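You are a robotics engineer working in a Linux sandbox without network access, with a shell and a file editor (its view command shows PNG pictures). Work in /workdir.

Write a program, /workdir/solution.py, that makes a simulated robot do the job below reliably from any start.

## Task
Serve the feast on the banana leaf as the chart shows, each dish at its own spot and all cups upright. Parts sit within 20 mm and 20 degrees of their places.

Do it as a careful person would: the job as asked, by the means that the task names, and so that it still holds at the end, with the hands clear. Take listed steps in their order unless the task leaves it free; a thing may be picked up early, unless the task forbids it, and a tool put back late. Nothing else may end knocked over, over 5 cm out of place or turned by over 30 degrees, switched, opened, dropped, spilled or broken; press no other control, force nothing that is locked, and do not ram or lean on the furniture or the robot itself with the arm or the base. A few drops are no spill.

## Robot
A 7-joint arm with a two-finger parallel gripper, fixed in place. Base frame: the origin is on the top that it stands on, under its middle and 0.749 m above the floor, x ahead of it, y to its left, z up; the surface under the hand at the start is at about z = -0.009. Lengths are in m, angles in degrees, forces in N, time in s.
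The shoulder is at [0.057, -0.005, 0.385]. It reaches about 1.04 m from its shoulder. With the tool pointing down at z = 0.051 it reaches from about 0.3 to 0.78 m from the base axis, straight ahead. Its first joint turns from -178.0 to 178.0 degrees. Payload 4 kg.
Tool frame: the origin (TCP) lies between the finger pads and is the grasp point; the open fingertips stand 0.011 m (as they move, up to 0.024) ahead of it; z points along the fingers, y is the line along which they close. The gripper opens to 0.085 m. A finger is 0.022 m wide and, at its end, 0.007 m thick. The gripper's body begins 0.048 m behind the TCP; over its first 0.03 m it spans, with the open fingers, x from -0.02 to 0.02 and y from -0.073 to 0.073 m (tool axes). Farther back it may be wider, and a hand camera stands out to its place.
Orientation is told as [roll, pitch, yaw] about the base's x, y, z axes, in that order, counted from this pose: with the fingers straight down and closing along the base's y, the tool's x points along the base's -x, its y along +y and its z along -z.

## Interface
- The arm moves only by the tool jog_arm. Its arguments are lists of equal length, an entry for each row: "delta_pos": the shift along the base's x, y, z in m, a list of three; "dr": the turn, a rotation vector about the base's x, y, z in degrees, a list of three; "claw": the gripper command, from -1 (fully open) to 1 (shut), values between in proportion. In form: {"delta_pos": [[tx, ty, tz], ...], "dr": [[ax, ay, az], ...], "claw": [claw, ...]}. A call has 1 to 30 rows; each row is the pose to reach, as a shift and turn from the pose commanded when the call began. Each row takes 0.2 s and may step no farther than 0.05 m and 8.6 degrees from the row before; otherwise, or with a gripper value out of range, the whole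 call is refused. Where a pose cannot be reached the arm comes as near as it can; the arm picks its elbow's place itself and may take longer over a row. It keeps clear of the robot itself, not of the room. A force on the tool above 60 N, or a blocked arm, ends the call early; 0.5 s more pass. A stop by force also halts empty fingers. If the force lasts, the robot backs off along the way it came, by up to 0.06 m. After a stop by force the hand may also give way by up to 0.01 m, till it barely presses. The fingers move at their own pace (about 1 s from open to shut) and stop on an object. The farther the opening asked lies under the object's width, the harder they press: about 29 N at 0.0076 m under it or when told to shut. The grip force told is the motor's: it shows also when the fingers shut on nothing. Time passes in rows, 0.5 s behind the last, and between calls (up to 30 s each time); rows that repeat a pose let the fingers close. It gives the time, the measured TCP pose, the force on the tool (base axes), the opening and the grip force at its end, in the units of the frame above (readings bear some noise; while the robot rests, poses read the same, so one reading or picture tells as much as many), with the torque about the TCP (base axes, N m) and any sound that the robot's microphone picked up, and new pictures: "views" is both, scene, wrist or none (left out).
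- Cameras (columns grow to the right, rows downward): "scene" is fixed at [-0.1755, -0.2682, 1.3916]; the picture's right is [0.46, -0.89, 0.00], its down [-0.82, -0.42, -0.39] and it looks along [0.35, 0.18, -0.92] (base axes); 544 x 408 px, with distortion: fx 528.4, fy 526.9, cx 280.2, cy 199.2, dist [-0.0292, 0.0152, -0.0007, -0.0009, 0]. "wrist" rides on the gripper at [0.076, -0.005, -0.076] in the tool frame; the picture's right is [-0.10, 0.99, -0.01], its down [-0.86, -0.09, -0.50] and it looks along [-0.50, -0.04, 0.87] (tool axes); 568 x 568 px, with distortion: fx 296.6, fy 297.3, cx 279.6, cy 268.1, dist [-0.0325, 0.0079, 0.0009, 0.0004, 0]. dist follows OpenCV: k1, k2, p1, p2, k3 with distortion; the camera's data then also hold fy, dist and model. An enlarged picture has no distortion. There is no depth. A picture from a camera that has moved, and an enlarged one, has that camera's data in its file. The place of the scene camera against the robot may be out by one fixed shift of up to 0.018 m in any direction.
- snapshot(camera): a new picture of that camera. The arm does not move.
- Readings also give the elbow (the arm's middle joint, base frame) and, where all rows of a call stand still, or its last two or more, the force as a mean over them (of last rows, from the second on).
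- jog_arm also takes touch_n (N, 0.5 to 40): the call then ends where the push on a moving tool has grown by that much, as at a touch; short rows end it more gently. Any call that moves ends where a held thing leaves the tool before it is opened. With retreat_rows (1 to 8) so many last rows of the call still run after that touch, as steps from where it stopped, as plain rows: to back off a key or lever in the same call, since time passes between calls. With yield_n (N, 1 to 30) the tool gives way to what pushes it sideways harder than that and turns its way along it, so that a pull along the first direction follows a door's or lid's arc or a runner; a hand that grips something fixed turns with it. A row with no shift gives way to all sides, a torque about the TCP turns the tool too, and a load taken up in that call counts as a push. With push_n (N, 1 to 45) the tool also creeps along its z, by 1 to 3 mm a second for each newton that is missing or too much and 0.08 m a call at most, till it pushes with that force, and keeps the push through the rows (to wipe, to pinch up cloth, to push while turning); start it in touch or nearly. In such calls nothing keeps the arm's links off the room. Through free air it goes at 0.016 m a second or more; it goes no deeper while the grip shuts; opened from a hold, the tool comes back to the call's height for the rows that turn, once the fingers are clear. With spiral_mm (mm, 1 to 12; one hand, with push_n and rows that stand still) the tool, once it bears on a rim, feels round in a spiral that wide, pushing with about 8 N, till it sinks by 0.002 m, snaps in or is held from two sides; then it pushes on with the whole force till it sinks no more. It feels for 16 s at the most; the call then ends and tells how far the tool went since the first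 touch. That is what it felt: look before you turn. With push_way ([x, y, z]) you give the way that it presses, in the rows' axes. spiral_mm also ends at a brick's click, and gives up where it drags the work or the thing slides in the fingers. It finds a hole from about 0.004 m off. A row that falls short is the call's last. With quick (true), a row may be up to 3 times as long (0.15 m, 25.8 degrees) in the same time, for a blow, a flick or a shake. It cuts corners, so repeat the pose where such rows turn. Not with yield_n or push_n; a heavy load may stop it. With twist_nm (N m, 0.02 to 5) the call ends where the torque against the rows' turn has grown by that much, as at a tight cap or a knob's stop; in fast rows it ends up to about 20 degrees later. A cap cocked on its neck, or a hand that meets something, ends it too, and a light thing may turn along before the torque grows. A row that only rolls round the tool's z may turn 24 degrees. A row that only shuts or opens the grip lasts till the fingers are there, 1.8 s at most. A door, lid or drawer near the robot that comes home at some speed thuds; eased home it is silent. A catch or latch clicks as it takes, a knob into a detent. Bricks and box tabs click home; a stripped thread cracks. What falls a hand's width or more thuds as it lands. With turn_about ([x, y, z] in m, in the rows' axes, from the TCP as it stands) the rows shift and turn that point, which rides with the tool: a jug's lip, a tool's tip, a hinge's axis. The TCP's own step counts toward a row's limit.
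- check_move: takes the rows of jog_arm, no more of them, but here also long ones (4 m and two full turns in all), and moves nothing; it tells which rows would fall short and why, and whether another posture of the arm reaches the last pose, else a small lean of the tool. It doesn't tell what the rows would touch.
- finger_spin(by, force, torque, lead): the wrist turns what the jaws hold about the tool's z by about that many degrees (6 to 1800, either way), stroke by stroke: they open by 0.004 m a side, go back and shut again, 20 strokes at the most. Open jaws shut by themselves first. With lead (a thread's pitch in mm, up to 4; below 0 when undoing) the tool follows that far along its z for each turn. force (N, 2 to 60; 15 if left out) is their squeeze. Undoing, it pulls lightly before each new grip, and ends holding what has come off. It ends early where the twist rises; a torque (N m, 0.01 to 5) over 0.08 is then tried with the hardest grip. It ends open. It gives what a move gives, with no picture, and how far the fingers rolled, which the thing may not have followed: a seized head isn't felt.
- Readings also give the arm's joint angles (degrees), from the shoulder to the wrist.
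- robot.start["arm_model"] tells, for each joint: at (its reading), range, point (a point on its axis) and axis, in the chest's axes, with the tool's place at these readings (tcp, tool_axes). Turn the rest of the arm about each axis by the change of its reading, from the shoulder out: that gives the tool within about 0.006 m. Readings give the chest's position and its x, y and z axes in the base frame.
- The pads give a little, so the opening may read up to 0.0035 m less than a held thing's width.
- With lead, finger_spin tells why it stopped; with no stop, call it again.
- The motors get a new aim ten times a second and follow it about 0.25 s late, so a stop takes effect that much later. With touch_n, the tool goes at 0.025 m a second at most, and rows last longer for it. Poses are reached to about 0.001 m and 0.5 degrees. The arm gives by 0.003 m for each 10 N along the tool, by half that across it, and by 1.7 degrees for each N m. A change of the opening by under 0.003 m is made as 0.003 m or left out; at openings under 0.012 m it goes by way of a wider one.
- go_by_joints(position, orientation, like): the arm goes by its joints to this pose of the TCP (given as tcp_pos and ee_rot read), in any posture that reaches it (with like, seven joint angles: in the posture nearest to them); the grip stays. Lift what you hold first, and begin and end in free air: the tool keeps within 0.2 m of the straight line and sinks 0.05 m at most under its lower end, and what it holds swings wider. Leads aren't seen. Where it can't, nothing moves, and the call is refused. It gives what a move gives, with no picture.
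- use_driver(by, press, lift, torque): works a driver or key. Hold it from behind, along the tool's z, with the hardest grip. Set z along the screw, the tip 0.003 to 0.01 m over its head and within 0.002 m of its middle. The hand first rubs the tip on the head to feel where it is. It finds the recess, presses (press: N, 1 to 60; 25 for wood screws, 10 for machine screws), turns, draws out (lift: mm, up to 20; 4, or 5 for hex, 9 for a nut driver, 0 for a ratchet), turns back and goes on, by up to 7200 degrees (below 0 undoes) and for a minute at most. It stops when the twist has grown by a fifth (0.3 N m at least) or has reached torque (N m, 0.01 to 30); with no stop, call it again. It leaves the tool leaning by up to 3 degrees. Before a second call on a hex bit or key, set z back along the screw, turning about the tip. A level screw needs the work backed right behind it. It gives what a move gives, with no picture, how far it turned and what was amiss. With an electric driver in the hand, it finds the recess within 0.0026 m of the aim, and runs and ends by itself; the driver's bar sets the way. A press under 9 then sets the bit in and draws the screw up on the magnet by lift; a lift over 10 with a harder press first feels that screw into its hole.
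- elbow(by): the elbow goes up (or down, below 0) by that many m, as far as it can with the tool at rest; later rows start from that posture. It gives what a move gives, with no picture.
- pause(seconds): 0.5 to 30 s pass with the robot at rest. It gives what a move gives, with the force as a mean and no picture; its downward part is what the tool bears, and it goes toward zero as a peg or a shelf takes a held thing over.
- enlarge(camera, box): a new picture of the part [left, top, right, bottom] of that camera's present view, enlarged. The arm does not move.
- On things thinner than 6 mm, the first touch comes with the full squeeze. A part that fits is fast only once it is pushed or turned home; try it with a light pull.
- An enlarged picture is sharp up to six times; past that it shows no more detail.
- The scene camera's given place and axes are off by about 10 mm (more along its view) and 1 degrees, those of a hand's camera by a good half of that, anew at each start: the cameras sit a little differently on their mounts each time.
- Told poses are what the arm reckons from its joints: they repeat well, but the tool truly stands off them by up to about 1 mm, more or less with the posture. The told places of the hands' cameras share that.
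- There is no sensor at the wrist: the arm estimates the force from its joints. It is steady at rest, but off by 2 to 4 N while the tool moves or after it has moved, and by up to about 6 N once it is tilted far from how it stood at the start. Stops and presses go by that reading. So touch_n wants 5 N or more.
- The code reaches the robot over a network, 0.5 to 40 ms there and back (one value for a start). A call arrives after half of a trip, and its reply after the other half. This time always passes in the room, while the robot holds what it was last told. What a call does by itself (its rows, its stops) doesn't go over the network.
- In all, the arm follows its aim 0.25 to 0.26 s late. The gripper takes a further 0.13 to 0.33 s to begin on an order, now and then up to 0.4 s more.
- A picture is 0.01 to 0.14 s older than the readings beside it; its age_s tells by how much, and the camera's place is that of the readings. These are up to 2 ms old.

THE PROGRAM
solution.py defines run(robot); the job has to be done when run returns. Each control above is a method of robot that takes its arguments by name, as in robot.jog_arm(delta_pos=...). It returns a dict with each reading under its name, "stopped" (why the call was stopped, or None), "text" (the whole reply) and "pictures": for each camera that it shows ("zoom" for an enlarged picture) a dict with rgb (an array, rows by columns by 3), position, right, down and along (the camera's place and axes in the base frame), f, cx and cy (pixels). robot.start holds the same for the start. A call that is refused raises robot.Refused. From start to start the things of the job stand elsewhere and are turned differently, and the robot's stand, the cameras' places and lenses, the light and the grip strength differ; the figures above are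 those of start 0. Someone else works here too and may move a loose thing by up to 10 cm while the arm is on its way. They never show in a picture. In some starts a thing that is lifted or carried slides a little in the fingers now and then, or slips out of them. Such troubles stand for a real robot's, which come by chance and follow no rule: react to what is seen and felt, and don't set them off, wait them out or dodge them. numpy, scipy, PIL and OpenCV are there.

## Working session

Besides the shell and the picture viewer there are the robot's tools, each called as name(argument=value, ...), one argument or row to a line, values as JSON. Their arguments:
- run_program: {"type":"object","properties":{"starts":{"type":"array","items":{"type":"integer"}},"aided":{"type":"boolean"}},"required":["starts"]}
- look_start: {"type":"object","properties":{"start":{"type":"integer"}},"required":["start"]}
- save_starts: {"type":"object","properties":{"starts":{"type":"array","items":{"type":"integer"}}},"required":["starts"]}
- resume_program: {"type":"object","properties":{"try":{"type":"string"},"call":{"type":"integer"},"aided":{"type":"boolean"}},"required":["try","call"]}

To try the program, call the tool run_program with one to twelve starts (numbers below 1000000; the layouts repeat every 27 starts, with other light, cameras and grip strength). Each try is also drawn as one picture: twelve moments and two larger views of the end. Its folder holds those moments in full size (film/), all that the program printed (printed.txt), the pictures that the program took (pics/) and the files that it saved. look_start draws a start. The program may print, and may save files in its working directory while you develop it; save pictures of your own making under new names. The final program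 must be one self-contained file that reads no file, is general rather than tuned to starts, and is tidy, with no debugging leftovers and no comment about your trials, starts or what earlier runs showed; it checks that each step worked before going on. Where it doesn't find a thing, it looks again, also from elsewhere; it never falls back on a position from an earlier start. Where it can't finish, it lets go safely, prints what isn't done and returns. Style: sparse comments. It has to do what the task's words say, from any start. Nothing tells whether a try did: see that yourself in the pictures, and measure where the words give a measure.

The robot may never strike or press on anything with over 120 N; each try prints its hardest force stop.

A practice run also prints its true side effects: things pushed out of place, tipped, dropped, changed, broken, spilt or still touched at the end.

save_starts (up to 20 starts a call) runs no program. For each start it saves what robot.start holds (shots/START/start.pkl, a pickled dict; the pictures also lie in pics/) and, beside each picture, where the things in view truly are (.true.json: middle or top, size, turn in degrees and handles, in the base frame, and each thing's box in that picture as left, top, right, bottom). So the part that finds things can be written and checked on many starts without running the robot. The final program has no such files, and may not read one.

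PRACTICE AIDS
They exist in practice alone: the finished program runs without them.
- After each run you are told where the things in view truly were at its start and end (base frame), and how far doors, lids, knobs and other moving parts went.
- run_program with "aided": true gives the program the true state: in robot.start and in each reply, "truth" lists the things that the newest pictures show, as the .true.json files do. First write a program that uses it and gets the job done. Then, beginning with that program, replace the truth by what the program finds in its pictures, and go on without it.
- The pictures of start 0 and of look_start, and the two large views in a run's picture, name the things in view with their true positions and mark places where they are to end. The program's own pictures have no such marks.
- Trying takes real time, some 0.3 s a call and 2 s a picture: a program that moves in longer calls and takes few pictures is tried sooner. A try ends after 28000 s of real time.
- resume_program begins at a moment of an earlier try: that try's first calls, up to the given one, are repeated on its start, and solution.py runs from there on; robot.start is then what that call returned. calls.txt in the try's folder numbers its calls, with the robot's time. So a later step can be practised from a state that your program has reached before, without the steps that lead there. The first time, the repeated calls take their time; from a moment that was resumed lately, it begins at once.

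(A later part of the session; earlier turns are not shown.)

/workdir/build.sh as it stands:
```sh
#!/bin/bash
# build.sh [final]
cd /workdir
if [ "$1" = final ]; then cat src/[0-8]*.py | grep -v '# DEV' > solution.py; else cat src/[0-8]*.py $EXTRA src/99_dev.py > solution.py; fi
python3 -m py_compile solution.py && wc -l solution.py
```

```bash
cd /workdir; cat src/70_task.py
```

```text
# ---------------------------------------------------------------- looking about

class Scout:
    """Takes the pictures from which the setting and the dishes are known."""

    def __init__(self, pilot):
        self.pilot, self.arm, self.room = pilot, pilot.arm, pilot.room
        self.dishes, self.finder, self.leaf_in_doubt = [], None, False

    @property
    def lost(self):
        return [dish for dish in self.dishes if dish.lost]

    def explore(self):
        """Read the chart, measure the leaf and find the dishes."""
        views, middle = self.find_setting()
        for nearness in (1.0, 1.15, 0.85):
            views += self.survey(middle, nearness, with_chart=True)
            try:
                self.room.chart = Chart(views, self.arm.calibration.adjust(views))
                white, outline, icons = self.room.chart.read(views)
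                self.room.measure(views, outline)
                self.dishes = lay_out(icons, self.room)
            except Trouble as trouble:
                print(f'Looking again: {trouble}.')
                continue
            self.finder = Finder(self.room, white, self.dishes)
            self.find_in(views)
            keep(self)  # DEV
            return
        raise Trouble('the chart and the leaf could not be made out')

    def find_setting(self):
        """Look round from high up till the chart and the leaf are found."""
        arm = self.arm
        angle = to_polar(arm.tool)[0]
        lifted = shifted(arm.tool, 0.03 * Z - 0.02 * heading(angle))
        arm.follow([lifted, pose(PIVOT + 0.38 * heading(angle) + 0.42 * Z, rot(arm.tool))])
        views = []
        for sweep, lean in (((50, 30, 10, -10, -30, -50), 0.42), ((-60, -40, -20, 0, 20, 40, 60), 0.6)):
            for step in np.radians(sweep) * (1 if angle > 0 else -1):
                if self.pilot.travel(from_polar([[step, 0.33, 0.46, 0, -lean, 0]]), opening=FULL_OPEN) is not None:
                    views.append(arm.look())
            try:
                chart = Chart(views, arm.calibration.adjust(views))
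                middle = chart.leaf_guess(views)[0]
            except Trouble:
                continue
            self.room.chart = chart
            return views, middle
        raise Trouble('the chart and the leaf were not found')

    def survey(self, middle, nearness=1.0, with_chart=False):
        """Pictures of the leaf and of all that stands round it."""
        chart = self.room.chart
        side = np.sign((pos(self.arm.tool) - middle) @ chart.right) * chart.right
        distance = 0.0013 * self.pilot.focal / nearness
        stops = [(middle + u * side + v * chart.back, distance)
                 for u, v in ((0.4, 0.13), (0.42, -0.13), (0.21, -0.16), (0.2, 0.05), (0, -0.08),
                              (-0.2, 0.05), (-0.21, -0.16), (-0.42, -0.13), (-0.4, 0.13))]
        if with_chart:
            stops[4:4] = [(chart.middle, 1.15 * distance, unit(chart.back - 1.2 * Z - k * side))
                          for k in (0.55, 0, -0.55)]
        return [view for stop in stops if (view := self.pilot.look_at(*stop))]

    def survey_again(self):
        return self.survey(pos(self.room.board) - 0.04 * self.room.chart.back)

    def look_at_leaf(self):
        places = np.array([(0.12, 0.04, 0), (0.1, -0.07, 0), (0, 0, 0), (-0.1, -0.07, 0), (-0.12, 0.04, 0)])
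        return [view for place in apply(self.room.leaf, places) if (view := self.pilot.look_at(place, 0.3))]

    def look_under_plate(self):
        """Slanting pictures of the ground that the robot's own plate hides from above."""
        sides = heading(np.radians((-90, -45, 0, 45, 90)))
        rim = (PLATE + np.clip(sides, -PLATE_HALF, PLATE_HALF)) * (1, 1, 0)
        return [view for place, side in zip(rim, sides) if (view := self.pilot.look_at(place, 0.27, unit(-side - Z)))]

    def look_round(self, place, distance, count):
        """Pictures of a place from so many sides."""
        sides = heading(bearing(place - PIVOT) + np.pi / 2 + np.arange(count) * 2 * np.pi / count)
        return [view for side in sides if (view := self.pilot.look_at(place, distance, unit(0.25 * side - Z)))]

    def find_upright(self, views, least):
        return self.finder.identify(self.lost, self.finder.search(self.lost, views), least)

    def find_stray(self, dish, views):
        """Take a closer look at what may be the dish, tipped over or resting on another."""
        for stray in self.finder.strays(dish, views) if dish.lost else ():
            note('stray', dish.name, pos(stray.frame), stray.frame[:3, 2].round(2), round(dish.claim(stray), 2))  # DEV
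            if dish.lost and dish.claim(stray) > 0.35:
                ways = unit(np.array([(0.9, 0, -1), (0.3, 0.4, -1), (-0.3, -0.4, -1), (-0.9, 0, -1)]))
                close = [view for way in ways @ about(Z, bearing(stray.frame[:3, 2])).T
                         if (view := self.pilot.look_at(pos(stray.frame), 0.25, way))]
                close += views * (len(close) < 3)
                rivals = [other for other in self.lost if other is dish
                          or other.frame is not None and norm(pos(other.frame) - pos(stray.frame)) < 0.12]
                self.finder.identify(self.lost, sum((self.finder.strays(other, close) for other in rivals), []), 0.52)

    def find_faint(self, dish, views):
        """What hardly stands out from the ground counts as the dish if a second look agrees."""
        for faint in apart(self.finder.search([dish], views), 2):
            if dish.lost and dish.claim(faint) > 0.4:
                place = pos(faint.frame)
                again = self.finder.search([dish], self.look_round(place, 0.27, 4))
                self.finder.identify([dish], [body for body in again if norm(pos(body.frame) - place) < 0.02], 0.45)

    def find_in(self, views):
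        self.find_upright(views, 0.6)
        for find in (self.find_stray, self.find_faint):
            for dish in self.lost:
                find(dish, views)

    def glance(self, focus=None):
        view = self.arm.look()
        self.finder.update(view, focus)
        self.leaf_in_doubt |= self.room.doubts_leaf(view)

    def follow_leaf(self, views):
        """If the views show that the leaf has moved, find it and every dish anew; tell whether it has."""
        room, self.leaf_in_doubt = self.room, False
        with suppress(Trouble):
            if room.is_leaf_at(room.find_leaf(views)):
                return False
        views = views + self.survey_again()
        leaf = room.find_leaf(views)
        note('LEAF', room.on_leaf(pos(leaf)), np.degrees(bearing(leaf[:3, 0] @ rot(room.leaf))))  # DEV
        if room.is_leaf_at(leaf):
            return False
        print(f'The leaf has moved by {1000 * norm(pos(leaf) - pos(room.leaf)):.0f} mm; serving where it lies now.')
        change = leaf @ np.linalg.inv(room.leaf)
        for dish in self.dishes:
            if dish.frame is not None and room.ground(pos(dish.frame)) == room.level:
                dish.frame = change @ dish.frame
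            dish.goal, dish.lost, dish.searches = change @ dish.goal, True, 0
        room.leaf = leaf
        self.find_in(views)
        return True

    def recover(self):
        """Look for the lost dishes: where they were, round about there, and then everywhere."""
        if self.leaf_in_doubt or sum(dish.searches < 1 for dish in self.lost) > 2:
            self.follow_leaf(self.look_at_leaf())
        sought = [dish for dish in self.lost if dish.searches < 1]
        for dish in sought:
            views = []
            for distance, count in ((0.27, 2), (0.4, 3)):
                if dish.lost and dish.frame is not None:
                    note('recover', dish.name, distance)  # DEV
                    views += self.look_round(pos(dish.frame), distance, count)
                    self.find_upright(views, 0.68)
            self.find_stray(dish, views)
        for look in (self.survey_again, self.look_under_plate):
            if any(dish.lost for dish in sought):
                note('resurvey', look.__name__, [dish.name for dish in self.lost])  # DEV
                self.find_in(look())
        for dish in sought:
            dish.searches += dish.lost

    def inspect(self):
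        """Find the leaf and all the dishes on it anew."""
        views = self.look_at_leaf()
        if self.follow_leaf(views):
            return
        for dish in self.dishes:
            dish.lost, dish.searches = True, 0
        for dish in self.find_upright(views, 0.5):
            if dish.shape.form == 'cube' and dish.is_served() and dish.tries < 5:
                if view := self.pilot.look_at(pos(dish.frame), 0.21):
                    self.finder.tell_face(dish, view)


# ---------------------------------------------------------------- handling a dish

class Waiter:
    """Takes one dish from where it stands to another place."""

    def __init__(self, scout):
        self.scout, self.pilot, self.arm, self.room = scout, scout.pilot, scout.arm, scout.room
        self.load = None  # the dish between the fingers, with its pose against the tool

    def bodies(self, but):
        return [(dish.shape, dish.frame) for dish in self.scout.dishes if dish is not but and dish.frame is not None]

    def station(self, shape, frame, play=PICK_PLAY):
        return Station(self.pilot, shape, frame, play)

    def bring(self, dish, targets):
        """Try to take the dish to the first target to which there is a way; give that target, or None."""
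        bodies = self.bodies(dish)
        source = self.station(dish.shape, dish.frame)
        if source.costs(bodies).min() > 2.5:
            source = self.station(dish.shape, dish.frame, TIGHT_PLAY)
        routes = (set_out(self.pilot, source, target, bodies) for target in targets)
        route = next(filter(None, routes), None) if np.isfinite(source.costs(bodies)).any() else None
        if route is None:
            note('no route', dish.name)  # DEV
            return None
        dish.tries += 1
        missing = len(self.scout.lost)
        self.scout.glance(dish)
        if not dish.lost and (len(self.scout.lost) == missing or dish.tries % 3 == 0):
            self.transfer(dish, route)
        return route.target

    def transfer(self, dish, route):
        arm, source, target = self.arm, route.source, route.target
        mend = dish.frame @ np.linalg.inv(source.frame)
        start, hover = mend @ source.tool[route.take], mend @ source.hover(route.take)
        if not (arm.move(hover) and self.feel_to(start, 0.003) and self.clasp(dish)):
            note('PICK FAILED', dish.name, arm.reading['stopped'], arm.opening, gap_between(arm.tool, start))  # DEV
            print(f'No hold on the {dish.name}; looking for it again.')
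            self.release(source.opening, hover)
            dish.lost = True
            return
        lifted = self.carry_along(line(start, route.way[0], 0.012))
        if lifted and self.carry_along(route.way) and self.set_down(dish, route):
            dish.frame, hover = target.frame, target.hover(route.give)
        elif self.holds() and self.carry_along(route.way[::-1]) and self.feel_to(start, 0.04):
            print(f'The {dish.name} did not get there and was put back.')
        else:
            note('SLIPPED', dish.name, lifted, arm.reading['stopped'], pos(arm.tool))  # DEV
            print(f'The {dish.name} {"slipped out" if lifted else "did not lift"}; looking for it again.')
            dish.frame, dish.lost = at_height(pose(pos(arm.tool)), self.room.level + dish.shape.half[2]), True
            hover = at_height(arm.tool, max(pos(hover)[2], pos(arm.tool)[2] + 0.03)) if lifted else hover
        self.release(target.opening, hover)
        self.scout.glance(dish)

    def feel_to(self, goal, slack):
        """Go straight to the goal, gently at the end; a touch short of it is tried once more."""
        arm = self.arm
        for _ in range(2):
            left = pos(arm.tool) - pos(goal)
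            near = shifted(goal, unit(left) * min(norm(left), 0.01))
            arm.follow(joined(line(arm.tool, near, 0.005), line(near, goal, 0.002)), touch_n=7)
            note('feel', arm.reading['stopped'] is not None, (pos(arm.tool) - pos(goal)).round(4), arm.reading['ft_force'], arm.reading['gripper_force'])  # DEV
            if norm(pos(arm.tool) - pos(goal)) < 0.0025:
                break
        return norm(pos(arm.tool) - pos(goal)) < slack

    def clasp(self, dish):
        """Close the fingers on the dish: on soft food by small steps, and no farther than it takes."""
        arm, shape = self.arm, dish.shape
        opening = shape.width + (0.002 if shape.is_soft else -0.004)
        enough = shape.grip * (1 + 0.2 * shape.is_soft * max(dish.tries - 2, 0))
        for _ in range(10 if shape.is_soft else 4):
            arm.grip(opening)
            if arm.squeeze() > enough:
                note('held', dish.name, round(shape.width, 4), round(1000 * (arm.asked - shape.width), 1), round(1000 * (arm.opening - shape.width), 1), arm.reading['gripper_force'])  # DEV
                self.load = replace(dish, frame=np.linalg.inv(arm.tool) @ dish.frame)
                return arm.opening < shape.width + 0.005
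            opening = min(arm.opening - 0.0009, opening - 0.0004)
        return False

    def holds(self):
        """Tell whether the dish is still in the fingers; soft food may be held too lightly to be felt."""
        held = replace(self.load, frame=self.arm.tool @ self.load.frame)
        if PEEK and held.shape.is_soft: note('peek', held.name, round(self.arm.squeeze(), 2), self.scout.finder.confirm(replace(held), self.arm.look()), held.frame.ravel().round(5).tolist())  # DEV
        return self.arm.squeeze() > 0.25 or held.shape.is_soft and self.scout.finder.confirm(held, self.arm.look())

    def carry_along(self, way):
        """Go the rest of the way for as long as the dish stays in the fingers."""
        arm = self.arm
        for _ in range(3):
            arrived = arm.follow(way[norm(pos(way) - pos(arm.tool)).argmin():])
            slid = 'held thing' in (arm.reading['stopped'] or '')
            if not arrived: note('CARRY STOP', arm.reading['stopped'], arm.opening, arm.reading['gripper_force'])  # DEV
            if not self.holds():
                return False
            if not slid:
                break
        return arrived

    def set_down(self, dish, route):
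        """Lower the held dish till it stands; after an early touch, a picture must show it standing there."""
        press = dish.shape.is_cup * (0.0005 + 0.002 * is_lying(route.source.frame))
        landed = self.feel_to(shifted(route.end, -press * Z), 0.014)
        return landed or self.scout.finder.confirm(replace(dish, frame=route.target.frame), self.arm.look(), 0.01)

    def release(self, opening, hover):
        self.arm.grip(opening)
        self.load = None
        self.arm.move(hover, 0.015)

    def let_go(self):
        """Put down whatever is held right where it is."""
        here = self.arm.tool
        if self.load and self.holds():
            self.feel_to(at_height(here, self.room.level), 0)
            self.release(self.arm.opening + PICK_PLAY, here)


# ---------------------------------------------------------------- the job

class Feast:
    """Decides which dish is moved next, and where to."""

    def __init__(self, scout, waiter):
        self.scout, self.waiter, self.room, self.dishes = scout, waiter, scout.room, scout.dishes
        self.spots = Spots(scout.pilot, self.dishes)

    def match_twins(self):
        """Give dishes that are alike the spots that are nearer to them."""
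        for a, b in combinations(self.dishes, 2):
            if a.name == b.name and not (a.lost or b.lost):
                gaps = np.sqrt(norm(pos(np.array([[a.frame], [b.frame]])) - pos(np.array([a.goal, b.goal]))))
                if gaps.trace() > gaps[::-1].trace() + 0.02:
                    a.frame, b.frame, a.parking, b.parking = b.frame, a.frame, b.parking, a.parking

    def is_free(self, dish):
        there = replace(dish, frame=dish.goal)
        return all(spacing(other, there) > 0.003 for other in self.dishes if other is not dish and not other.lost)

    def can_take(self, dish):
        """Tell whether the dish is known, not given up, and has no other resting on it."""
        return not dish.lost and dish.tries < 12 and not any(
            other.bottom > dish.bottom + 0.01 and spacing(dish, other) < -0.008 for other in self.scout.finder.known)

    def free_places(self, dish):
        """Places on the bare board that have room round them and are easy to reach."""
        room = self.room
        places = Sheet(room.board, (-0.6, -0.3), (0.6, 0.15), 0.015).points.reshape(-1, 3)
        bodies = self.waiter.bodies(dish) + [(other.shape, other.goal) for other in self.dishes]
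        gaps = np.min([shape.distance(frame, places) for shape, frame in bodies]
                      + [self.scout.pilot.fixed_gap(places + 0.08 * Z) - 0.06, 0.03 - room.off_board(places)], 0)
        worth = (np.minimum(gaps, 0.1) - 0.05 * norm(places - pos(dish.frame))
                 - 0.5 * np.maximum(0, abs(norm(places - PIVOT) - 0.43) - 0.1))
        worth[(gaps < dish.shape.radius + 0.02) | (room.off_board(places) > -0.045)] = -np.inf
        chosen = []
        while len(chosen) < 3 and np.isfinite(worth).any():
            chosen.append(places[worth.argmax()])
            worth[norm(places - chosen[-1]) < 0.12] = -np.inf
        return chosen

    def parking(self, dish):
        """Stations to set a dish aside at: upright, or else lying so that it is easy to stand up."""
        def station(place, axes):
            return self.waiter.station(shape, self.scout.finder.resting(shape, place, axes)[0])

        shape, places, bodies = dish.shape, self.free_places(dish), self.waiter.bodies(dish)
        yield from (station(place, rot(dish.goal)) for place in places)
        if is_lying(dish.frame) and not dish.parked:
            lying = (station(place, about(Z, bearing(place - PIVOT) + way) @ about(Y, np.pi / 2))
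                     for way in np.radians(range(45, 360, 45)) for place in places)
            yield from sorted(lying, key=lambda each: each.costs(bodies)[abs(each.tilt) < shape.flattest].min())

    def put_in_place(self, dish):
        if self.is_free(dish): note('--- serve', dish.name, dish.tries, pos(dish.frame))  # DEV
        return self.is_free(dish) and self.waiter.bring(dish, [self.spots.stations[dish]]) is not None

    def set_aside(self, dish):
        note('--- park?', dish.name, dish.parked)  # DEV
        if station := self.waiter.bring(dish, self.parking(dish)):
            note('parked at', pos(station.frame), station.frame[:3, 2])  # DEV
            dish.parking = pos(station.frame)
        return station is not None

    def hindrances(self, dish):
        """The dishes that leave the hand the least room at this one or, once it is parked, at its spot."""
        station = self.spots.stations[dish] if dish.parked else self.waiter.station(dish.shape, dish.frame)
        distance = {other: spacing(station, other) for other in self.scout.finder.known if other is not dish}
        near = sorted((other for other in distance if distance[other] < 0.13), key=distance.get)
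        if not near or not len(station.usable):
            return []
        gaps = np.array([station.gaps([(other.shape, other.frame)], station.usable) for other in near])
        grip = np.argmin(station.cost[station.usable] + np.minimum(narrowness(gaps), 4).sum(0))
        return [near[k] for k in np.argsort(np.minimum(gaps[:, grip], 0.01), kind='stable')[:4]]

    def make_room(self, dish):
        """Set neighbours aside till the dish can be moved."""
        dish.tries += 3
        for other in self.hindrances(dish):
            note('--- make room', dish.name, other.name)  # DEV
            if self.can_take(other) and self.set_aside(other):
                self.scout.recover()
                if dish.lost or (self.put_in_place if dish.parked else self.set_aside)(dish):
                    return

    def step(self):
        """Serve a dish, or else set one aside; tell whether there was anything to try."""
        if self.spots.leaf is not self.room.leaf:
            self.spots = Spots(self.scout.pilot, self.dishes)
        self.match_twins()
        served = [dish for dish in self.dishes if dish.is_served()]
        waiting = [dish for dish in self.dishes if dish not in served and self.can_take(dish)]
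        waiting.sort(key=lambda dish: (dish.tries // 3, self.room.ground(pos(dish.frame)) < self.room.level,
                                       -self.room.on_leaf(pos(dish.goal))[1]))
        bearable = max(self.spots.hardship(served) + 0.2, 1.0)
        if any(self.put_in_place(dish) for dish in waiting if self.spots.hardship(served + [dish]) <= bearable):
            return True
        if waiting and not any(self.set_aside(dish) for dish in waiting if is_lying(dish.frame) or not dish.parked):
            self.make_room(min(waiting, key=lambda dish: (dish.parked, dish.tries)))
        return bool(waiting)

    def work(self):
        """Go on for as long as there is anything to try; tell whether there was."""
        for count in range(100):
            self.scout.recover()
            if not self.step():
                break
        return count > 0

    def serve(self):
        self.work()
        for _ in range(5):
            self.scout.inspect()
            if not self.work():
                break


def run(robot):
    scout = Scout(Pilot(Arm(robot), Room()))
    waiter = Waiter(scout)
    try:
        scout.explore()
        Feast(scout, waiter).serve()
    except (Trouble, robot.Refused) as trouble:
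        print(f'Stopped: {trouble}.')
        waiter.let_go()
    scout.pilot.rise()
    left = [dish.name for dish in scout.dishes if not dish.is_served(0.015, np.radians(17))]
    if scout.dishes: keep(scout, 'end')  # DEV
    if left or not scout.dishes:
        print(f'Not served: {", ".join(left) or "the whole feast"}.')
    else:
        print('The feast is served.')
```

```bash
cd /workdir; sed -n 55,160p runs/051_start371/dev.txt | cut -c1-170; cat runs/051_start371/printed.txt | cut -c1-200
```

```text
[65 277s] travel 0.5 False [ 0.87  0.26  0.19  0.35 -0.01  1.22]
[68 284s] travel 0.76 False [ 1.18  0.3   0.22 -0.09 -0.02  1.79]
[70 289s] recover pumpkin 0.4
[70 289s] travel 0.15 False [ 0.89  0.24  0.33  0.24 -0.07  0.32]
[73 294s] travel 0.04 False [ 1.36  0.29  0.34 -0.16  0.08 -0.11]
[75 298s] travel 0.9 False [ 1.14  0.23  0.34  0.06 -0.22  1.86]
[77 334s] stray pumpkin [0.0678 0.208  0.0346] [-0.06 -0.99  0.1 ] 0.34
[77 334s] stray pumpkin [0.3393 0.3299 0.0292] [0.61 0.72 0.33] 0.24
[77 334s] stray pumpkin [0.3242 0.3407 0.0325] [-0.6  -0.77 -0.23] 0.21
[77 334s] resurvey survey_again ['pumpkin']
[77 334s] travel 0.19 False [ 1.52  0.45  0.23 -0.04 -0.15  0.01]
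[80 356s] travel 0.45 False [ 1.89  0.33  0.23  0.1  -0.12  1.02]
[82 361s] travel 1.33 False [1.41 0.19 0.23 0.15 0.03 2.06]
[85 368s] travel 0.58 False [ 1.21  0.28  0.23 -0.04 -0.15  0.01]
[88 373s] travel 1.03 False [0.18 0.23 0.23 0.15 0.02 2.02]
[90 379s] travel 0.3 False [ 0.13  0.36  0.23 -0.04 -0.15  0.01]
[93 385s] travel 0.46 False [-0.19  0.27  0.23 -0.15 -0.04 -1.04]
[95 388s] travel 0.11 False [-0.45  0.46  0.23 -0.04 -0.15  0.01]
[97 393s] travel 0.0 False [-0.03  0.56  0.23 -0.04 -0.15  0.  ]
[99 433s] stray pumpkin [0.1114 0.1954 0.022 ] [ 0.07  0.1  -0.99] 0.58
[99 433s] travel 3.2 False [ 1.37  0.24  0.19 -0.14  0.03  2.55]
[102 456s] travel 2.14 True [0.48 0.17 0.11 0.81 0.11 1.68]
[106 465s] travel 0.64 False [ 1.29  0.23  0.2  -0.17  0.26  0.9 ]
[109 471s] travel 0.07 False [1.14 0.26 0.18 0.11 0.57 0.17]
[111 500s] stray pumpkin [0.4516 0.0566 0.0294] [-0.71 -0.7   0.01] 0.2
[111 500s] stray pumpkin [0.4399 0.0303 0.0326] [ 0.76 -0.65 -0.01] 0.18
[111 501s] resurvey look_under_plate ['pumpkin']
[111 501s] travel 0.63 True [-1.69  0.22  0.17 -0.18  0.64 -0.17]
[115 528s] travel 0.0 False [-0.92  0.23  0.17 -0.19  0.64 -0.18]
[117 533s] travel 0.39 False [ 0.36  0.16  0.17  0.15  0.64 -0.59]
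[120 540s] travel 0.68 True [1.04 0.3  0.17 0.2  0.6  0.24]
[124 548s] travel 0.01 False [1.67 0.31 0.17 0.05 0.63 0.11]
[126 577s] stray pumpkin [0.1078 0.1928 0.0262] [ 0.1  -0.18 -0.98] 0.53
[126 577s] travel 0.72 False [ 1.47  0.26  0.19 -0.35  0.46  0.74]
[128 593s] travel 1.85 False [ 1.4   0.26  0.19 -0.29  0.26  1.66]
[130 599s] travel 0.37 False [0.71 0.21 0.15 0.5  0.24 1.45]
[133 605s] travel 1.61 False [0.57 0.17 0.14 0.68 0.12 1.6 ]
[136 637s] stray pumpkin [0.1635 0.296  0.0532] [-0.14 -0.08 -0.99] 0.31
[136 637s] stray pumpkin [0.1441 0.2848 0.0386] [-0.77 -0.64  0.01] 0.31
[136 637s] --- park? pumpkin False
[136 639s] travel 8.19 False [0.84 0.26 0.11 0.71 0.64 2.3 ]
[137 655s] route 7.02 best 6.27 tilt -55 z 0.11 gaps [0.0136] [0.0073]
[138 656s] check pumpkin 0.7 0.27 0.0001 [0.14 0.   0.19]
[138 657s] leaf edge 0 18
[138 657s] parked at [0.0232 0.3628 0.0225] [0. 0. 1.]
[138 662s] travel 6.51 False [1.66 0.27 0.11 0.33 0.9  2.79]
[139 668s] route 5.11 best 3.94 tilt -55 z 0.111 gaps [0.0256] [1.]
[140 670s] leaf edge 0 17
[142 674s] feel False [-0.0002 -0.0001 -0.0003] [-5.2, 1.9, -0.5] 0.1
[158 692s] held fritter 0.0371 -1.6 -1.5 0.7
[169 722s] feel False [ 0.0001 -0.      0.0003] [-0.4, -1.2, -2.8] 0.1
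[172 727s] leaf edge 0 15
[172 727s] DEV HID fritter [ 0.1052 -0.1096  0.0096]
[172 727s] recover fritter 0.27
[172 727s] travel 1.0 False [-1.56  0.24  0.17  0.37  0.15  2.18]
[175 736s] travel 1.08 False [-1.05  0.26  0.2  -0.12  0.12  2.54]
[178 744s] recover fritter 0.4
[178 744s] travel 0.32 False [-1.61  0.17  0.32  0.25 -0.04  0.48]
[181 752s] travel 0.17 False [-0.95  0.22  0.33 -0.15  0.09 -0.16]
[183 758s] travel 0.92 False [-0.53  0.18  0.31 -0.3   0.03 -2.35]
[185 791s] stray fritter [ 0.1059 -0.1123  0.0081] [-0.1   0.63  0.77] 0.42
[185 791s] travel 0.85 True [-1.36  0.18  0.17  0.03  0.58  0.18]
[189 812s] travel 0.51 False [-0.58  0.17  0.16 -0.2   0.49 -1.44]
[191 817s] travel 2.44 False [-1.56  0.18  0.17  0.48  0.3  -2.19]
[194 823s] travel 2.75 False [-0.11  0.13  0.13 -0.45  0.45 -1.94]
[197 846s] found fritter [ 0.1053 -0.1109  0.0085] 0.81 0.14 [-0.34  0.05  0.94]
[197 846s] stray fritter [ 0.0025 -0.1276  0.0125] [0.02 0.93 0.36] -0.18
[197 846s] --- park? fritter False
[197 861s] no route fritter
[197 867s] travel 13.91 True [ 0.03  0.61  0.11  0.54 -1.    0.5 ]
[200 890s] route 12.52 best 10.85 tilt -65 z 0.084 gaps [0.0178] [0.0011]
[201 892s] leaf edge 0 0
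[203 896s] feel False [-0.0005  0.0002  0.0004] [-3.4, -1.1, 2.2] 0.0
[204 898s] held ginger 0.0342 -4.0 -0.5 17.0
[209 922s] feel False [-0.0007 -0.0001  0.0011] [-0.6, -1.8, 2.3] 17.6
[212 927s] leaf edge 0 0
[212 927s] DEV HID ginger [ 0.1047 -0.096   0.0077]
[212 927s] recover ginger 0.27
[212 927s] travel 0.81 False [-1.53  0.23  0.17  0.37  0.16  2.2 ]
[215 936s] travel 1.48 False [-1.    0.25  0.19 -0.12  0.12  2.54]
[218 944s] recover ginger 0.4
[218 944s] travel 0.54 False [-1.74  0.2   0.3   0.34  0.1   1.52]
[221 952s] travel 0.73 False [-1.12  0.23  0.33 -0.04  0.08  0.92]
[224 958s] travel 1.35 False [-1.13  0.19  0.33 -0.03 -0.04  0.93]
[226 994s] stray ginger [ 0.1119 -0.0635  0.0159] [-0.88 -0.07  0.47] 0.46
[226 994s] travel 0.77 True [-0.06  0.13  0.16 -0.25  0.65 -0.77]
[230 1023s] travel 1.31 False [ 0.31  0.12  0.15 -0.3   0.72 -1.14]
[232 1028s] travel 0.91 False [-1.94  0.13  0.15  0.25  0.46  1.89]
[235 1033s] travel 2.27 False [-1.98  0.15  0.13  0.28  0.63  1.92]
[238 1061s] found ginger [ 0.1098 -0.0619  0.0113] 0.65 0.04 [0.74 0.31 0.59]
[238 1061s] stray ginger [0.1163 0.1948 0.0265] [-0.13 -0.26  0.96] -0.67
[238 1061s] stray ginger [0.1344 0.2125 0.0493] [-0.21 -0.79 -0.57] -0.79
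[238 1061s] --- park? ginger False
[238 1061s] no route ginger
[238 1061s] end cpu 389.157498792
DEV hid pumpkin [0.108 0.191 0.022] lost
DEV hid fritter [ 0.105 -0.11   0.01 ] [ 0.105 -0.111  0.009]
DEV hid ginger [ 0.105 -0.096  0.008] [ 0.11  -0.062  0.011]
DEV call limit
```

```bash
cd /workdir; ./build.sh final; awk 'length>120{print FILENAME": "FNR": "length}' solution.py; grep -n -E "note\(|keep\(|DEV|PEEK|open\(|pickle" solution.py; python3 -m pyflakes solution.py 2>&1 | head; sed -n 1,390p solution.py
```

```text
2080 solution.py
python3.13: No module named pyflakes
"""Serve the banana leaf feast as its chart shows."""
from contextlib import suppress
from dataclasses import dataclass, replace
from functools import cached_property, reduce
from itertools import combinations, product

import cv2
import numpy as np
from scipy.optimize import least_squares, linear_sum_assignment
from scipy.spatial.transform import Rotation

X, Y, Z = np.eye(3)
PIVOT = np.array([0.06, 0.0, 0.0])  # foot of the arm's first axis
POST = np.array([-0.057, 0.17, 0.0])  # foot of the scene camera's post
PLATE, PLATE_HALF = np.array([0.015, 0.0425, 0.085]), np.array([0.106, 0.173, 0.017])  # the arm's mounting plate
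DOWN = np.diag([1.0, -1.0, -1.0])  # fingers down, camera toward +x
TOLD_ZERO = np.diag([-1.0, 1.0, -1.0])
FULL_OPEN = 0.085
HIGH = 0.38
TALLEST = 0.06  # no dish stands higher over the leaf
LEAF_LENGTH, LEAF_THICK, BOARD_THICK = 0.43, 0.002, 0.012


class Trouble(Exception):
    """A step did not work."""


# ---------------------------------------------------------------- geometry

def norm(v):
    return np.linalg.norm(v, axis=-1)


def unit(v):
    return v / np.maximum(norm(v), 1e-12)[..., None]


def dot(a, b):
    return np.sum(a * b, axis=-1)


def heading(angle):
    return np.stack([np.cos(angle), np.sin(angle), np.zeros_like(angle)], -1)


def bearing(v):
    return np.arctan2(v[..., 1], v[..., 0])


def turn(vector):
    vector = np.array(vector, float)
    return Rotation.from_rotvec(vector.reshape(-1, 3)).as_matrix().reshape(vector.shape + (3,))


def turn_vector(matrix):
    flat = np.array(matrix).reshape(-1, 3, 3)
    return Rotation.from_matrix(flat).as_rotvec().reshape(matrix.shape[:-1])


def about(axis, angle):
    return turn(np.asarray(angle)[..., None] * axis)


def pose(place, axes=np.eye(3)):
    place = np.asarray(place)
    out = np.zeros(np.broadcast_shapes(place.shape[:-1], axes.shape[:-2]) + (4, 4))
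    out[..., :3, :3], out[..., :3, 3], out[..., 3, 3] = axes, place, 1
    return out


def pos(frame):
    return frame[..., :3, 3]


def rot(frame):
    return frame[..., :3, :3]


def shifted(frame, by):
    return pose(pos(frame) + by, rot(frame))


def at_height(frame, z):
    return shifted(frame, (z - pos(frame)[..., 2])[..., None] * Z)


def backed(frame, by):
    return shifted(frame, -by * frame[..., :3, 2])


def apply(frame, points):
    return points @ rot(frame).swapaxes(-1, -2) + pos(frame)[..., None, :]


def gap_between(a, b):
    return norm(pos(b) - pos(a)), norm(turn_vector(rot(b) @ rot(a).swapaxes(-1, -2)))


def fractions(distance, angle, step):
    count = int(max(np.max(distance) / step, np.max(angle) / np.radians(7.5))) + 1
    return np.arange(1, count + 1)[:, None] / count


def line(a, b, step=0.04):
    """Poses on the straight way from a to b; a and b may be stacks."""
    part = fractions(*gap_between(a, b), step)
    spin = turn_vector(rot(b) @ rot(a).swapaxes(-1, -2))[..., None, :]
    return pose(pos(a)[..., None, :] + part * (pos(b) - pos(a))[..., None, :],
                turn(part * spin) @ rot(a)[..., None, :, :])


def lean_to(way):
    """Rotation vector that takes straight down to the given way."""
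    return unit(np.cross(-Z, way)) * np.arccos(np.clip(-way[..., 2:], -1, 1))


def to_polar(frame):
    """Bearing, radius and height about the first axis; lean (two numbers); wrist roll."""
    out = pos(frame) - PIVOT
    local = about(Z, -bearing(out)) @ rot(frame)
    lean = lean_to(local[..., 2])
    roll = bearing((turn(-lean) @ local)[..., 0])
    return np.stack([bearing(out), norm(out[..., :2]), out[..., 2],
                     lean[..., 0], lean[..., 1], roll], -1)


def from_polar(polar):
    angle, radius, z, lean_x, lean_y, roll = np.moveaxis(np.asarray(polar, float), -1, 0)
    lean = turn(np.stack([lean_x, lean_y, 0 * z], -1))
    return pose(PIVOT + radius[..., None] * heading(angle) + z[..., None] * Z,
                about(Z, angle) @ lean @ about(Z, roll) @ DOWN)


def arc(a, b, step=0.04, tuck=0.0):
    """Poses on a swing round the base that never rolls the wrist through its end stop."""
    first, last = to_polar(a)[..., None, :], to_polar(b)[..., None, :]

    def along(part):
        polar = first + part * (last - first)
        polar[..., 1] += tuck * np.sin(np.pi * part[:, 0]) * (0.33 - polar[..., 1])
        return from_polar(polar)

    rough = along(np.linspace(0, 1, 9)[:, None])
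    distance, angle = gap_between(rough[..., :-1, :, :], rough[..., 1:, :, :])
    return along(fractions(8 * distance, 8 * angle, step))


def joined(*legs):
    stack = np.broadcast_shapes(*(leg.shape[:-3] for leg in legs))
    return np.concatenate([np.broadcast_to(leg, stack + leg.shape[-3:]) for leg in legs], -3)


def outside(*excesses):
    """Signed distance to a box or cylinder, from the excess over each of its bounds."""
    return (np.sqrt(sum(np.maximum(excess, 0) ** 2 for excess in excesses))
            + np.minimum(reduce(np.maximum, excesses), 0))


# ---------------------------------------------------------------- the robot's shape

def tip_ahead(opening):
    """How far the fingertips stand ahead of the TCP."""
    return np.sqrt(0.0575 ** 2 - (opening / 2 - 0.0057) ** 2) - 0.033


def hand_parts(opening):
    """The hand as tapered blocks, each given by its eight corners in tool axes."""
    pad, tip = opening / 2, tip_ahead(opening)
    finger = [(tip, -0.011, 0.011, pad, pad + 0.007),
              (tip - 0.006, -0.011, 0.011, pad, pad + 0.013),
              (tip - 0.037, -0.011, 0.011, pad, pad + 0.014),
              (tip - 0.044, -0.02, 0.02, pad, pad + 0.031),
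              (-0.072, -0.02, 0.02, 0.35 * pad, 0.065 + 0.2 * pad),
              (-0.1, -0.02, 0.02, 0.0, 0.072)]
    other = [(z, x0, x1, -y0, -y1) for z, x0, x1, y0, y1 in finger]
    palm = [(-0.06, -0.03, 0.03, -0.02, 0.02), (-0.085, -0.038, 0.038, -0.04, 0.04)]
    plug = [(z, -0.057, -0.03, -0.022, 0.022) for z in (-0.08, -0.125)]
    camera = [(z, 0.06, 0.1, -0.02, 0.02) for z in (-0.068, -0.115)]
    collar = [(z, -0.04, 0.073, -0.048, 0.048) for z in (-0.13, -0.165)]
    return [np.array([(x, y, z) for z, x0, x1, y0, y1 in ends for x in (x0, x1) for y in (y0, y1)])
            for part in (finger, other, palm, plug, camera, collar) for ends in zip(part, part[1:])]


def hand_points(opening, spacing):
    """Points on the hand's surface; the spacing grows with the distance from the tips."""
    points = []
    for corners in hand_parts(opening):
        block = corners.reshape(2, 2, 2, 3)
        step = spacing * (1 + 25 * (tip_ahead(opening) - corners[0, 2]))
        counts = [int(np.ceil(norm(np.diff(block, axis=k)).max() / step)) + 1 for k in range(3)]
        blend = [np.linspace([1, 0], [0, 1], count) for count in counts]
        shell = np.ones(counts, bool)
        shell[1:-1, 1:-1, 1:-1] = False
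        points.append(np.einsum('ai,bj,ck,ijkn->abcn', *blend, block)[shell])
    return np.unique(np.vstack(points).round(4), axis=0)


def post_clearance(points):
    return norm((points - POST)[..., :2]) - 0.03


def body_clearance(points):
    """Distance to the robot's own plate, pedestal, column and camera post."""
    x, y, z = np.moveaxis(points, -1, 0)
    return np.min([outside(*(abs(value - middle) - half for value, middle, half in zip((x, y, z), PLATE, PLATE_HALF))),
                   outside(np.hypot(x, y) - 0.105, z - 0.08),
                   outside(np.hypot(x - PIVOT[0], y) - 0.05, z - 0.44),
                   post_clearance(points)], 0)


# ---------------------------------------------------------------- pictures

def lookup(image, pixels):
    flat = np.ascontiguousarray(pixels, np.float32).reshape(-1, 2)
    rows = np.pad(flat, ((0, 512 - len(flat) % 512), (0, 0))).reshape(-1, 512, 2)
    values = cv2.remap(image, rows, None, cv2.INTER_LINEAR, borderMode=cv2.BORDER_REPLICATE)
    return values.reshape((-1,) + image.shape[2:])[:len(flat)].reshape(pixels.shape[:-1] + image.shape[2:])


def disc(radius):
    return cv2.getStructuringElement(cv2.MORPH_ELLIPSE, (2 * radius + 1,) * 2)


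def greenness(tone):
    return tone[..., 1] - np.maximum(tone[..., 0], tone[..., 2])


def is_green(tone):
    return greenness(tone) > 0.2


def told_tool(reading):
    return pose(reading['tcp_pos'], Rotation.from_euler('xyz', reading['ee_rot'], True).as_matrix() @ TOLD_ZERO)


def edge_field(tone):
    """Edge directions as vectors of twice their angle; sharp edges give about 1 at any contrast."""
    dx, dy = (cv2.Sobel(tone, cv2.CV_32F, *order, scale=1 / 8) for order in ((1, 0), (0, 1)))
    dx, dy = (d - 0.4 * d.mean(-1, keepdims=True) for d in (dx, dy))
    xx, yy, xy = dot(dx, dx), dot(dy, dy), dot(dx, dy)
    level = 2 * cv2.GaussianBlur(xx + yy, (0, 0), 2.5) + 10 * np.median((xx + yy)[::4, ::4]) + 3e-4
    return np.stack([xx - yy, 2 * xy], -1) / level[..., None]


class View:
    """A picture of the hand's camera, with the place from which it was taken."""

    def __init__(self, reading, calibration):
        picture = reading['pictures']['wrist']
        self.rgb = picture['rgb']
        self.focal = np.array([picture['f'], picture.get('fy', picture['f'])])
        self.middle = np.array([picture['cx'], picture['cy']]) - 0.5
        self.lens = np.array(picture.get('dist', np.zeros(5)), float)
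        axes = np.c_[picture['right'], picture['down'], picture['along']]
        self.told = pose(picture['position'], turn(turn_vector(axes)))
        self.angles = np.radians(reading['joint angles'])
        self.frame = calibration.cameras([self])[0]
        self.tool = calibration.error(self.angles) @ told_tool(reading)
        self.clear = np.pad(np.ones(np.subtract(self.rgb.shape[:2], 6), np.float32), 3)
        for corners in hand_parts(reading['gripper_width']):
            if corners[0, 2] > -0.065:
                self.cover(apply(self.tool, corners), 6 if calibration.values.any() else 18)

    @cached_property
    def tone(self):
        """Logarithm of the colours, so that differences do not depend on the light."""
        return np.log(cv2.GaussianBlur(self.rgb.astype(np.float32), (0, 0), 0.6) + 12)

    @cached_property
    def edges(self):
        return edge_field(self.tone) * self.clear[..., None]

    @property
    def eye(self):
        return pos(self.frame)

    def cover(self, points, margin, wholly=True):
        hull = cv2.convexHull(self.project(points).round().astype(np.int32))
        cv2.polylines(self.clear, [hull], True, 0, 2 * margin)
        if wholly:
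            cv2.fillConvexPoly(self.clear, hull, 0)

    def project(self, points):
        local = (points - self.eye) @ rot(self.frame)
        depth = np.maximum(local[..., 2], 0.05 * norm(local))
        x, y = local[..., 0] / depth, local[..., 1] / depth
        k1, k2, p1, p2, k3 = self.lens
        r2 = np.minimum(x * x + y * y, 3)
        gain = 1 + r2 * (k1 + r2 * (k2 + r2 * k3)) + 2 * p1 * y + 2 * p2 * x
        return np.stack([x * gain + p2 * r2, y * gain + p1 * r2], -1) * self.focal + self.middle

    def local_rays(self, pixels):
        bent = ((pixels - self.middle) / self.focal).reshape(-1, 1, 2)
        flat = cv2.undistortPoints(bent, np.eye(3), self.lens)[:, 0]
        return unit(np.c_[flat, np.ones(len(flat))])

    def sees(self, points):
        return lookup(self.clear, self.project(points)) > 0.99

    def sample(self, points):
        """The tone at these points, and whether they are in sight."""
        pixels = self.project(points)
        return lookup(self.tone, pixels), lookup(self.clear, pixels) > 0.99

    @cached_property
    def features(self):
        """Rays and descriptors of key points, and whether each lies amid green."""
        sift = cv2.SIFT_create(900, contrastThreshold=0.02, enable_precise_upscale=True)
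        keys, codes = sift.detectAndCompute(cv2.cvtColor(self.rgb, cv2.COLOR_RGB2GRAY),
                                            self.clear.astype(np.uint8))
        if len(keys) < 2:
            return None
        pixels = np.array([key.pt for key in keys])
        green = cv2.blur(is_green(self.tone).astype(np.float32), (61, 61))
        return self.local_rays(pixels), codes, lookup(green, pixels) > 0.25


class Matches:
    """Key points that were found again in a second view."""

    def __init__(self, views):
        rows = []
        usable = [(k, view.features) for k, view in enumerate(views) if view.features]
        for (i, (rays_i, codes_i, green)), (j, (rays_j, codes_j, _)) in combinations(usable, 2):
            if norm(views[i].eye - views[j].eye) > 0.05:
                rows += [(i, j, green[a.queryIdx], *rays_i[a.queryIdx], *rays_j[a.trainIdx])
                         for a, b in cv2.BFMatcher().knnMatch(codes_i, codes_j, k=2)
                         if a.distance < 0.78 * b.distance]
        self.rows = np.reshape(rows, (-1, 9))
        self.rows = self.rows[abs(self.misses(np.array([view.frame for view in views]))) < 0.04]

    def rays(self, cameras):
        for side in range(2):
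            frames = cameras[self.rows[:, side].astype(int)]
            yield pos(frames), dot(rot(frames), self.rows[:, None, 3 + 3 * side:6 + 3 * side])

    def misses(self, cameras):
        """The angles by which paired rays fail to meet."""
        (eye_a, a), (eye_b, b) = self.rays(cameras)
        base = eye_b - eye_a
        return dot(np.cross(a, b), base) / np.hypot(norm(np.cross(base, a)), norm(np.cross(base, b)))

    def green_points(self, cameras):
        """Where the rays of the key points that lie amid green meet."""
        (eye_a, a), (eye_b, b) = self.rays(cameras)
        normal = np.cross(a, b)
        depth = dot(np.cross(eye_b - eye_a, b), normal) / np.maximum(dot(normal, normal), 1e-9)
        good = (abs(self.misses(cameras)) < 0.003) & (norm(normal) > 0.15) & (depth > 0.1) & (depth < 1.2)
        return (eye_a + a * depth[:, None])[good & (self.rows[:, 2] > 0)]


class Calibration:
    """Corrections to the camera's told seat on the hand and to the told joint angles."""

    SPREAD = np.repeat([0.007, 0.01, 0.0015], [3, 3, 7])

    def __init__(self, kinematics):
        self.kinematics = kinematics
        self.values = np.zeros(13)

    def error(self, angles):
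        """What takes told poses of the hand to true ones, in these postures."""
        told, true = (self.kinematics.forward(angles.reshape(-1, 7) + by)[0] for by in (0, self.values[6:]))
        return (true @ np.linalg.inv(told)).reshape(angles.shape[:-1] + (4, 4))

    def cameras(self, views):
        return (self.error(np.array([view.angles for view in views])) @ np.array([view.told for view in views])
                @ pose(self.values[:3], turn(self.values[3:6])))

    def adjust(self, views):
        """Make the rays of the views meet; give the points amid green where they do."""
        def misfit(x, tolerance):
            self.values = x * self.SPREAD
            misses = matches.misses(self.cameras(views)) / tolerance
            return np.r_[0.5 * np.sign(misses) * np.sqrt(np.log1p(misses ** 2)), x]

        matches = Matches(views)
        x = np.zeros(13)
        for tolerance in (0.008, 0.003, 0.0012):
            x = least_squares(misfit, x, args=(tolerance,), diff_step=1e-5, ftol=1e-5).x
        self.values = x * self.SPREAD
        cameras = self.cameras(views)
        for view, frame in zip(views, cameras):
            view.frame = frame
        return matches.green_points(cameras)


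# ---------------------------------------------------------------- chart, leaf and board

class Sheet:
```

```bash
cd /workdir; cp solution.py tmp/final_052.py; rm -rf tmp/src_052; cp -r src tmp/src_052
```

```text
(no output)
```

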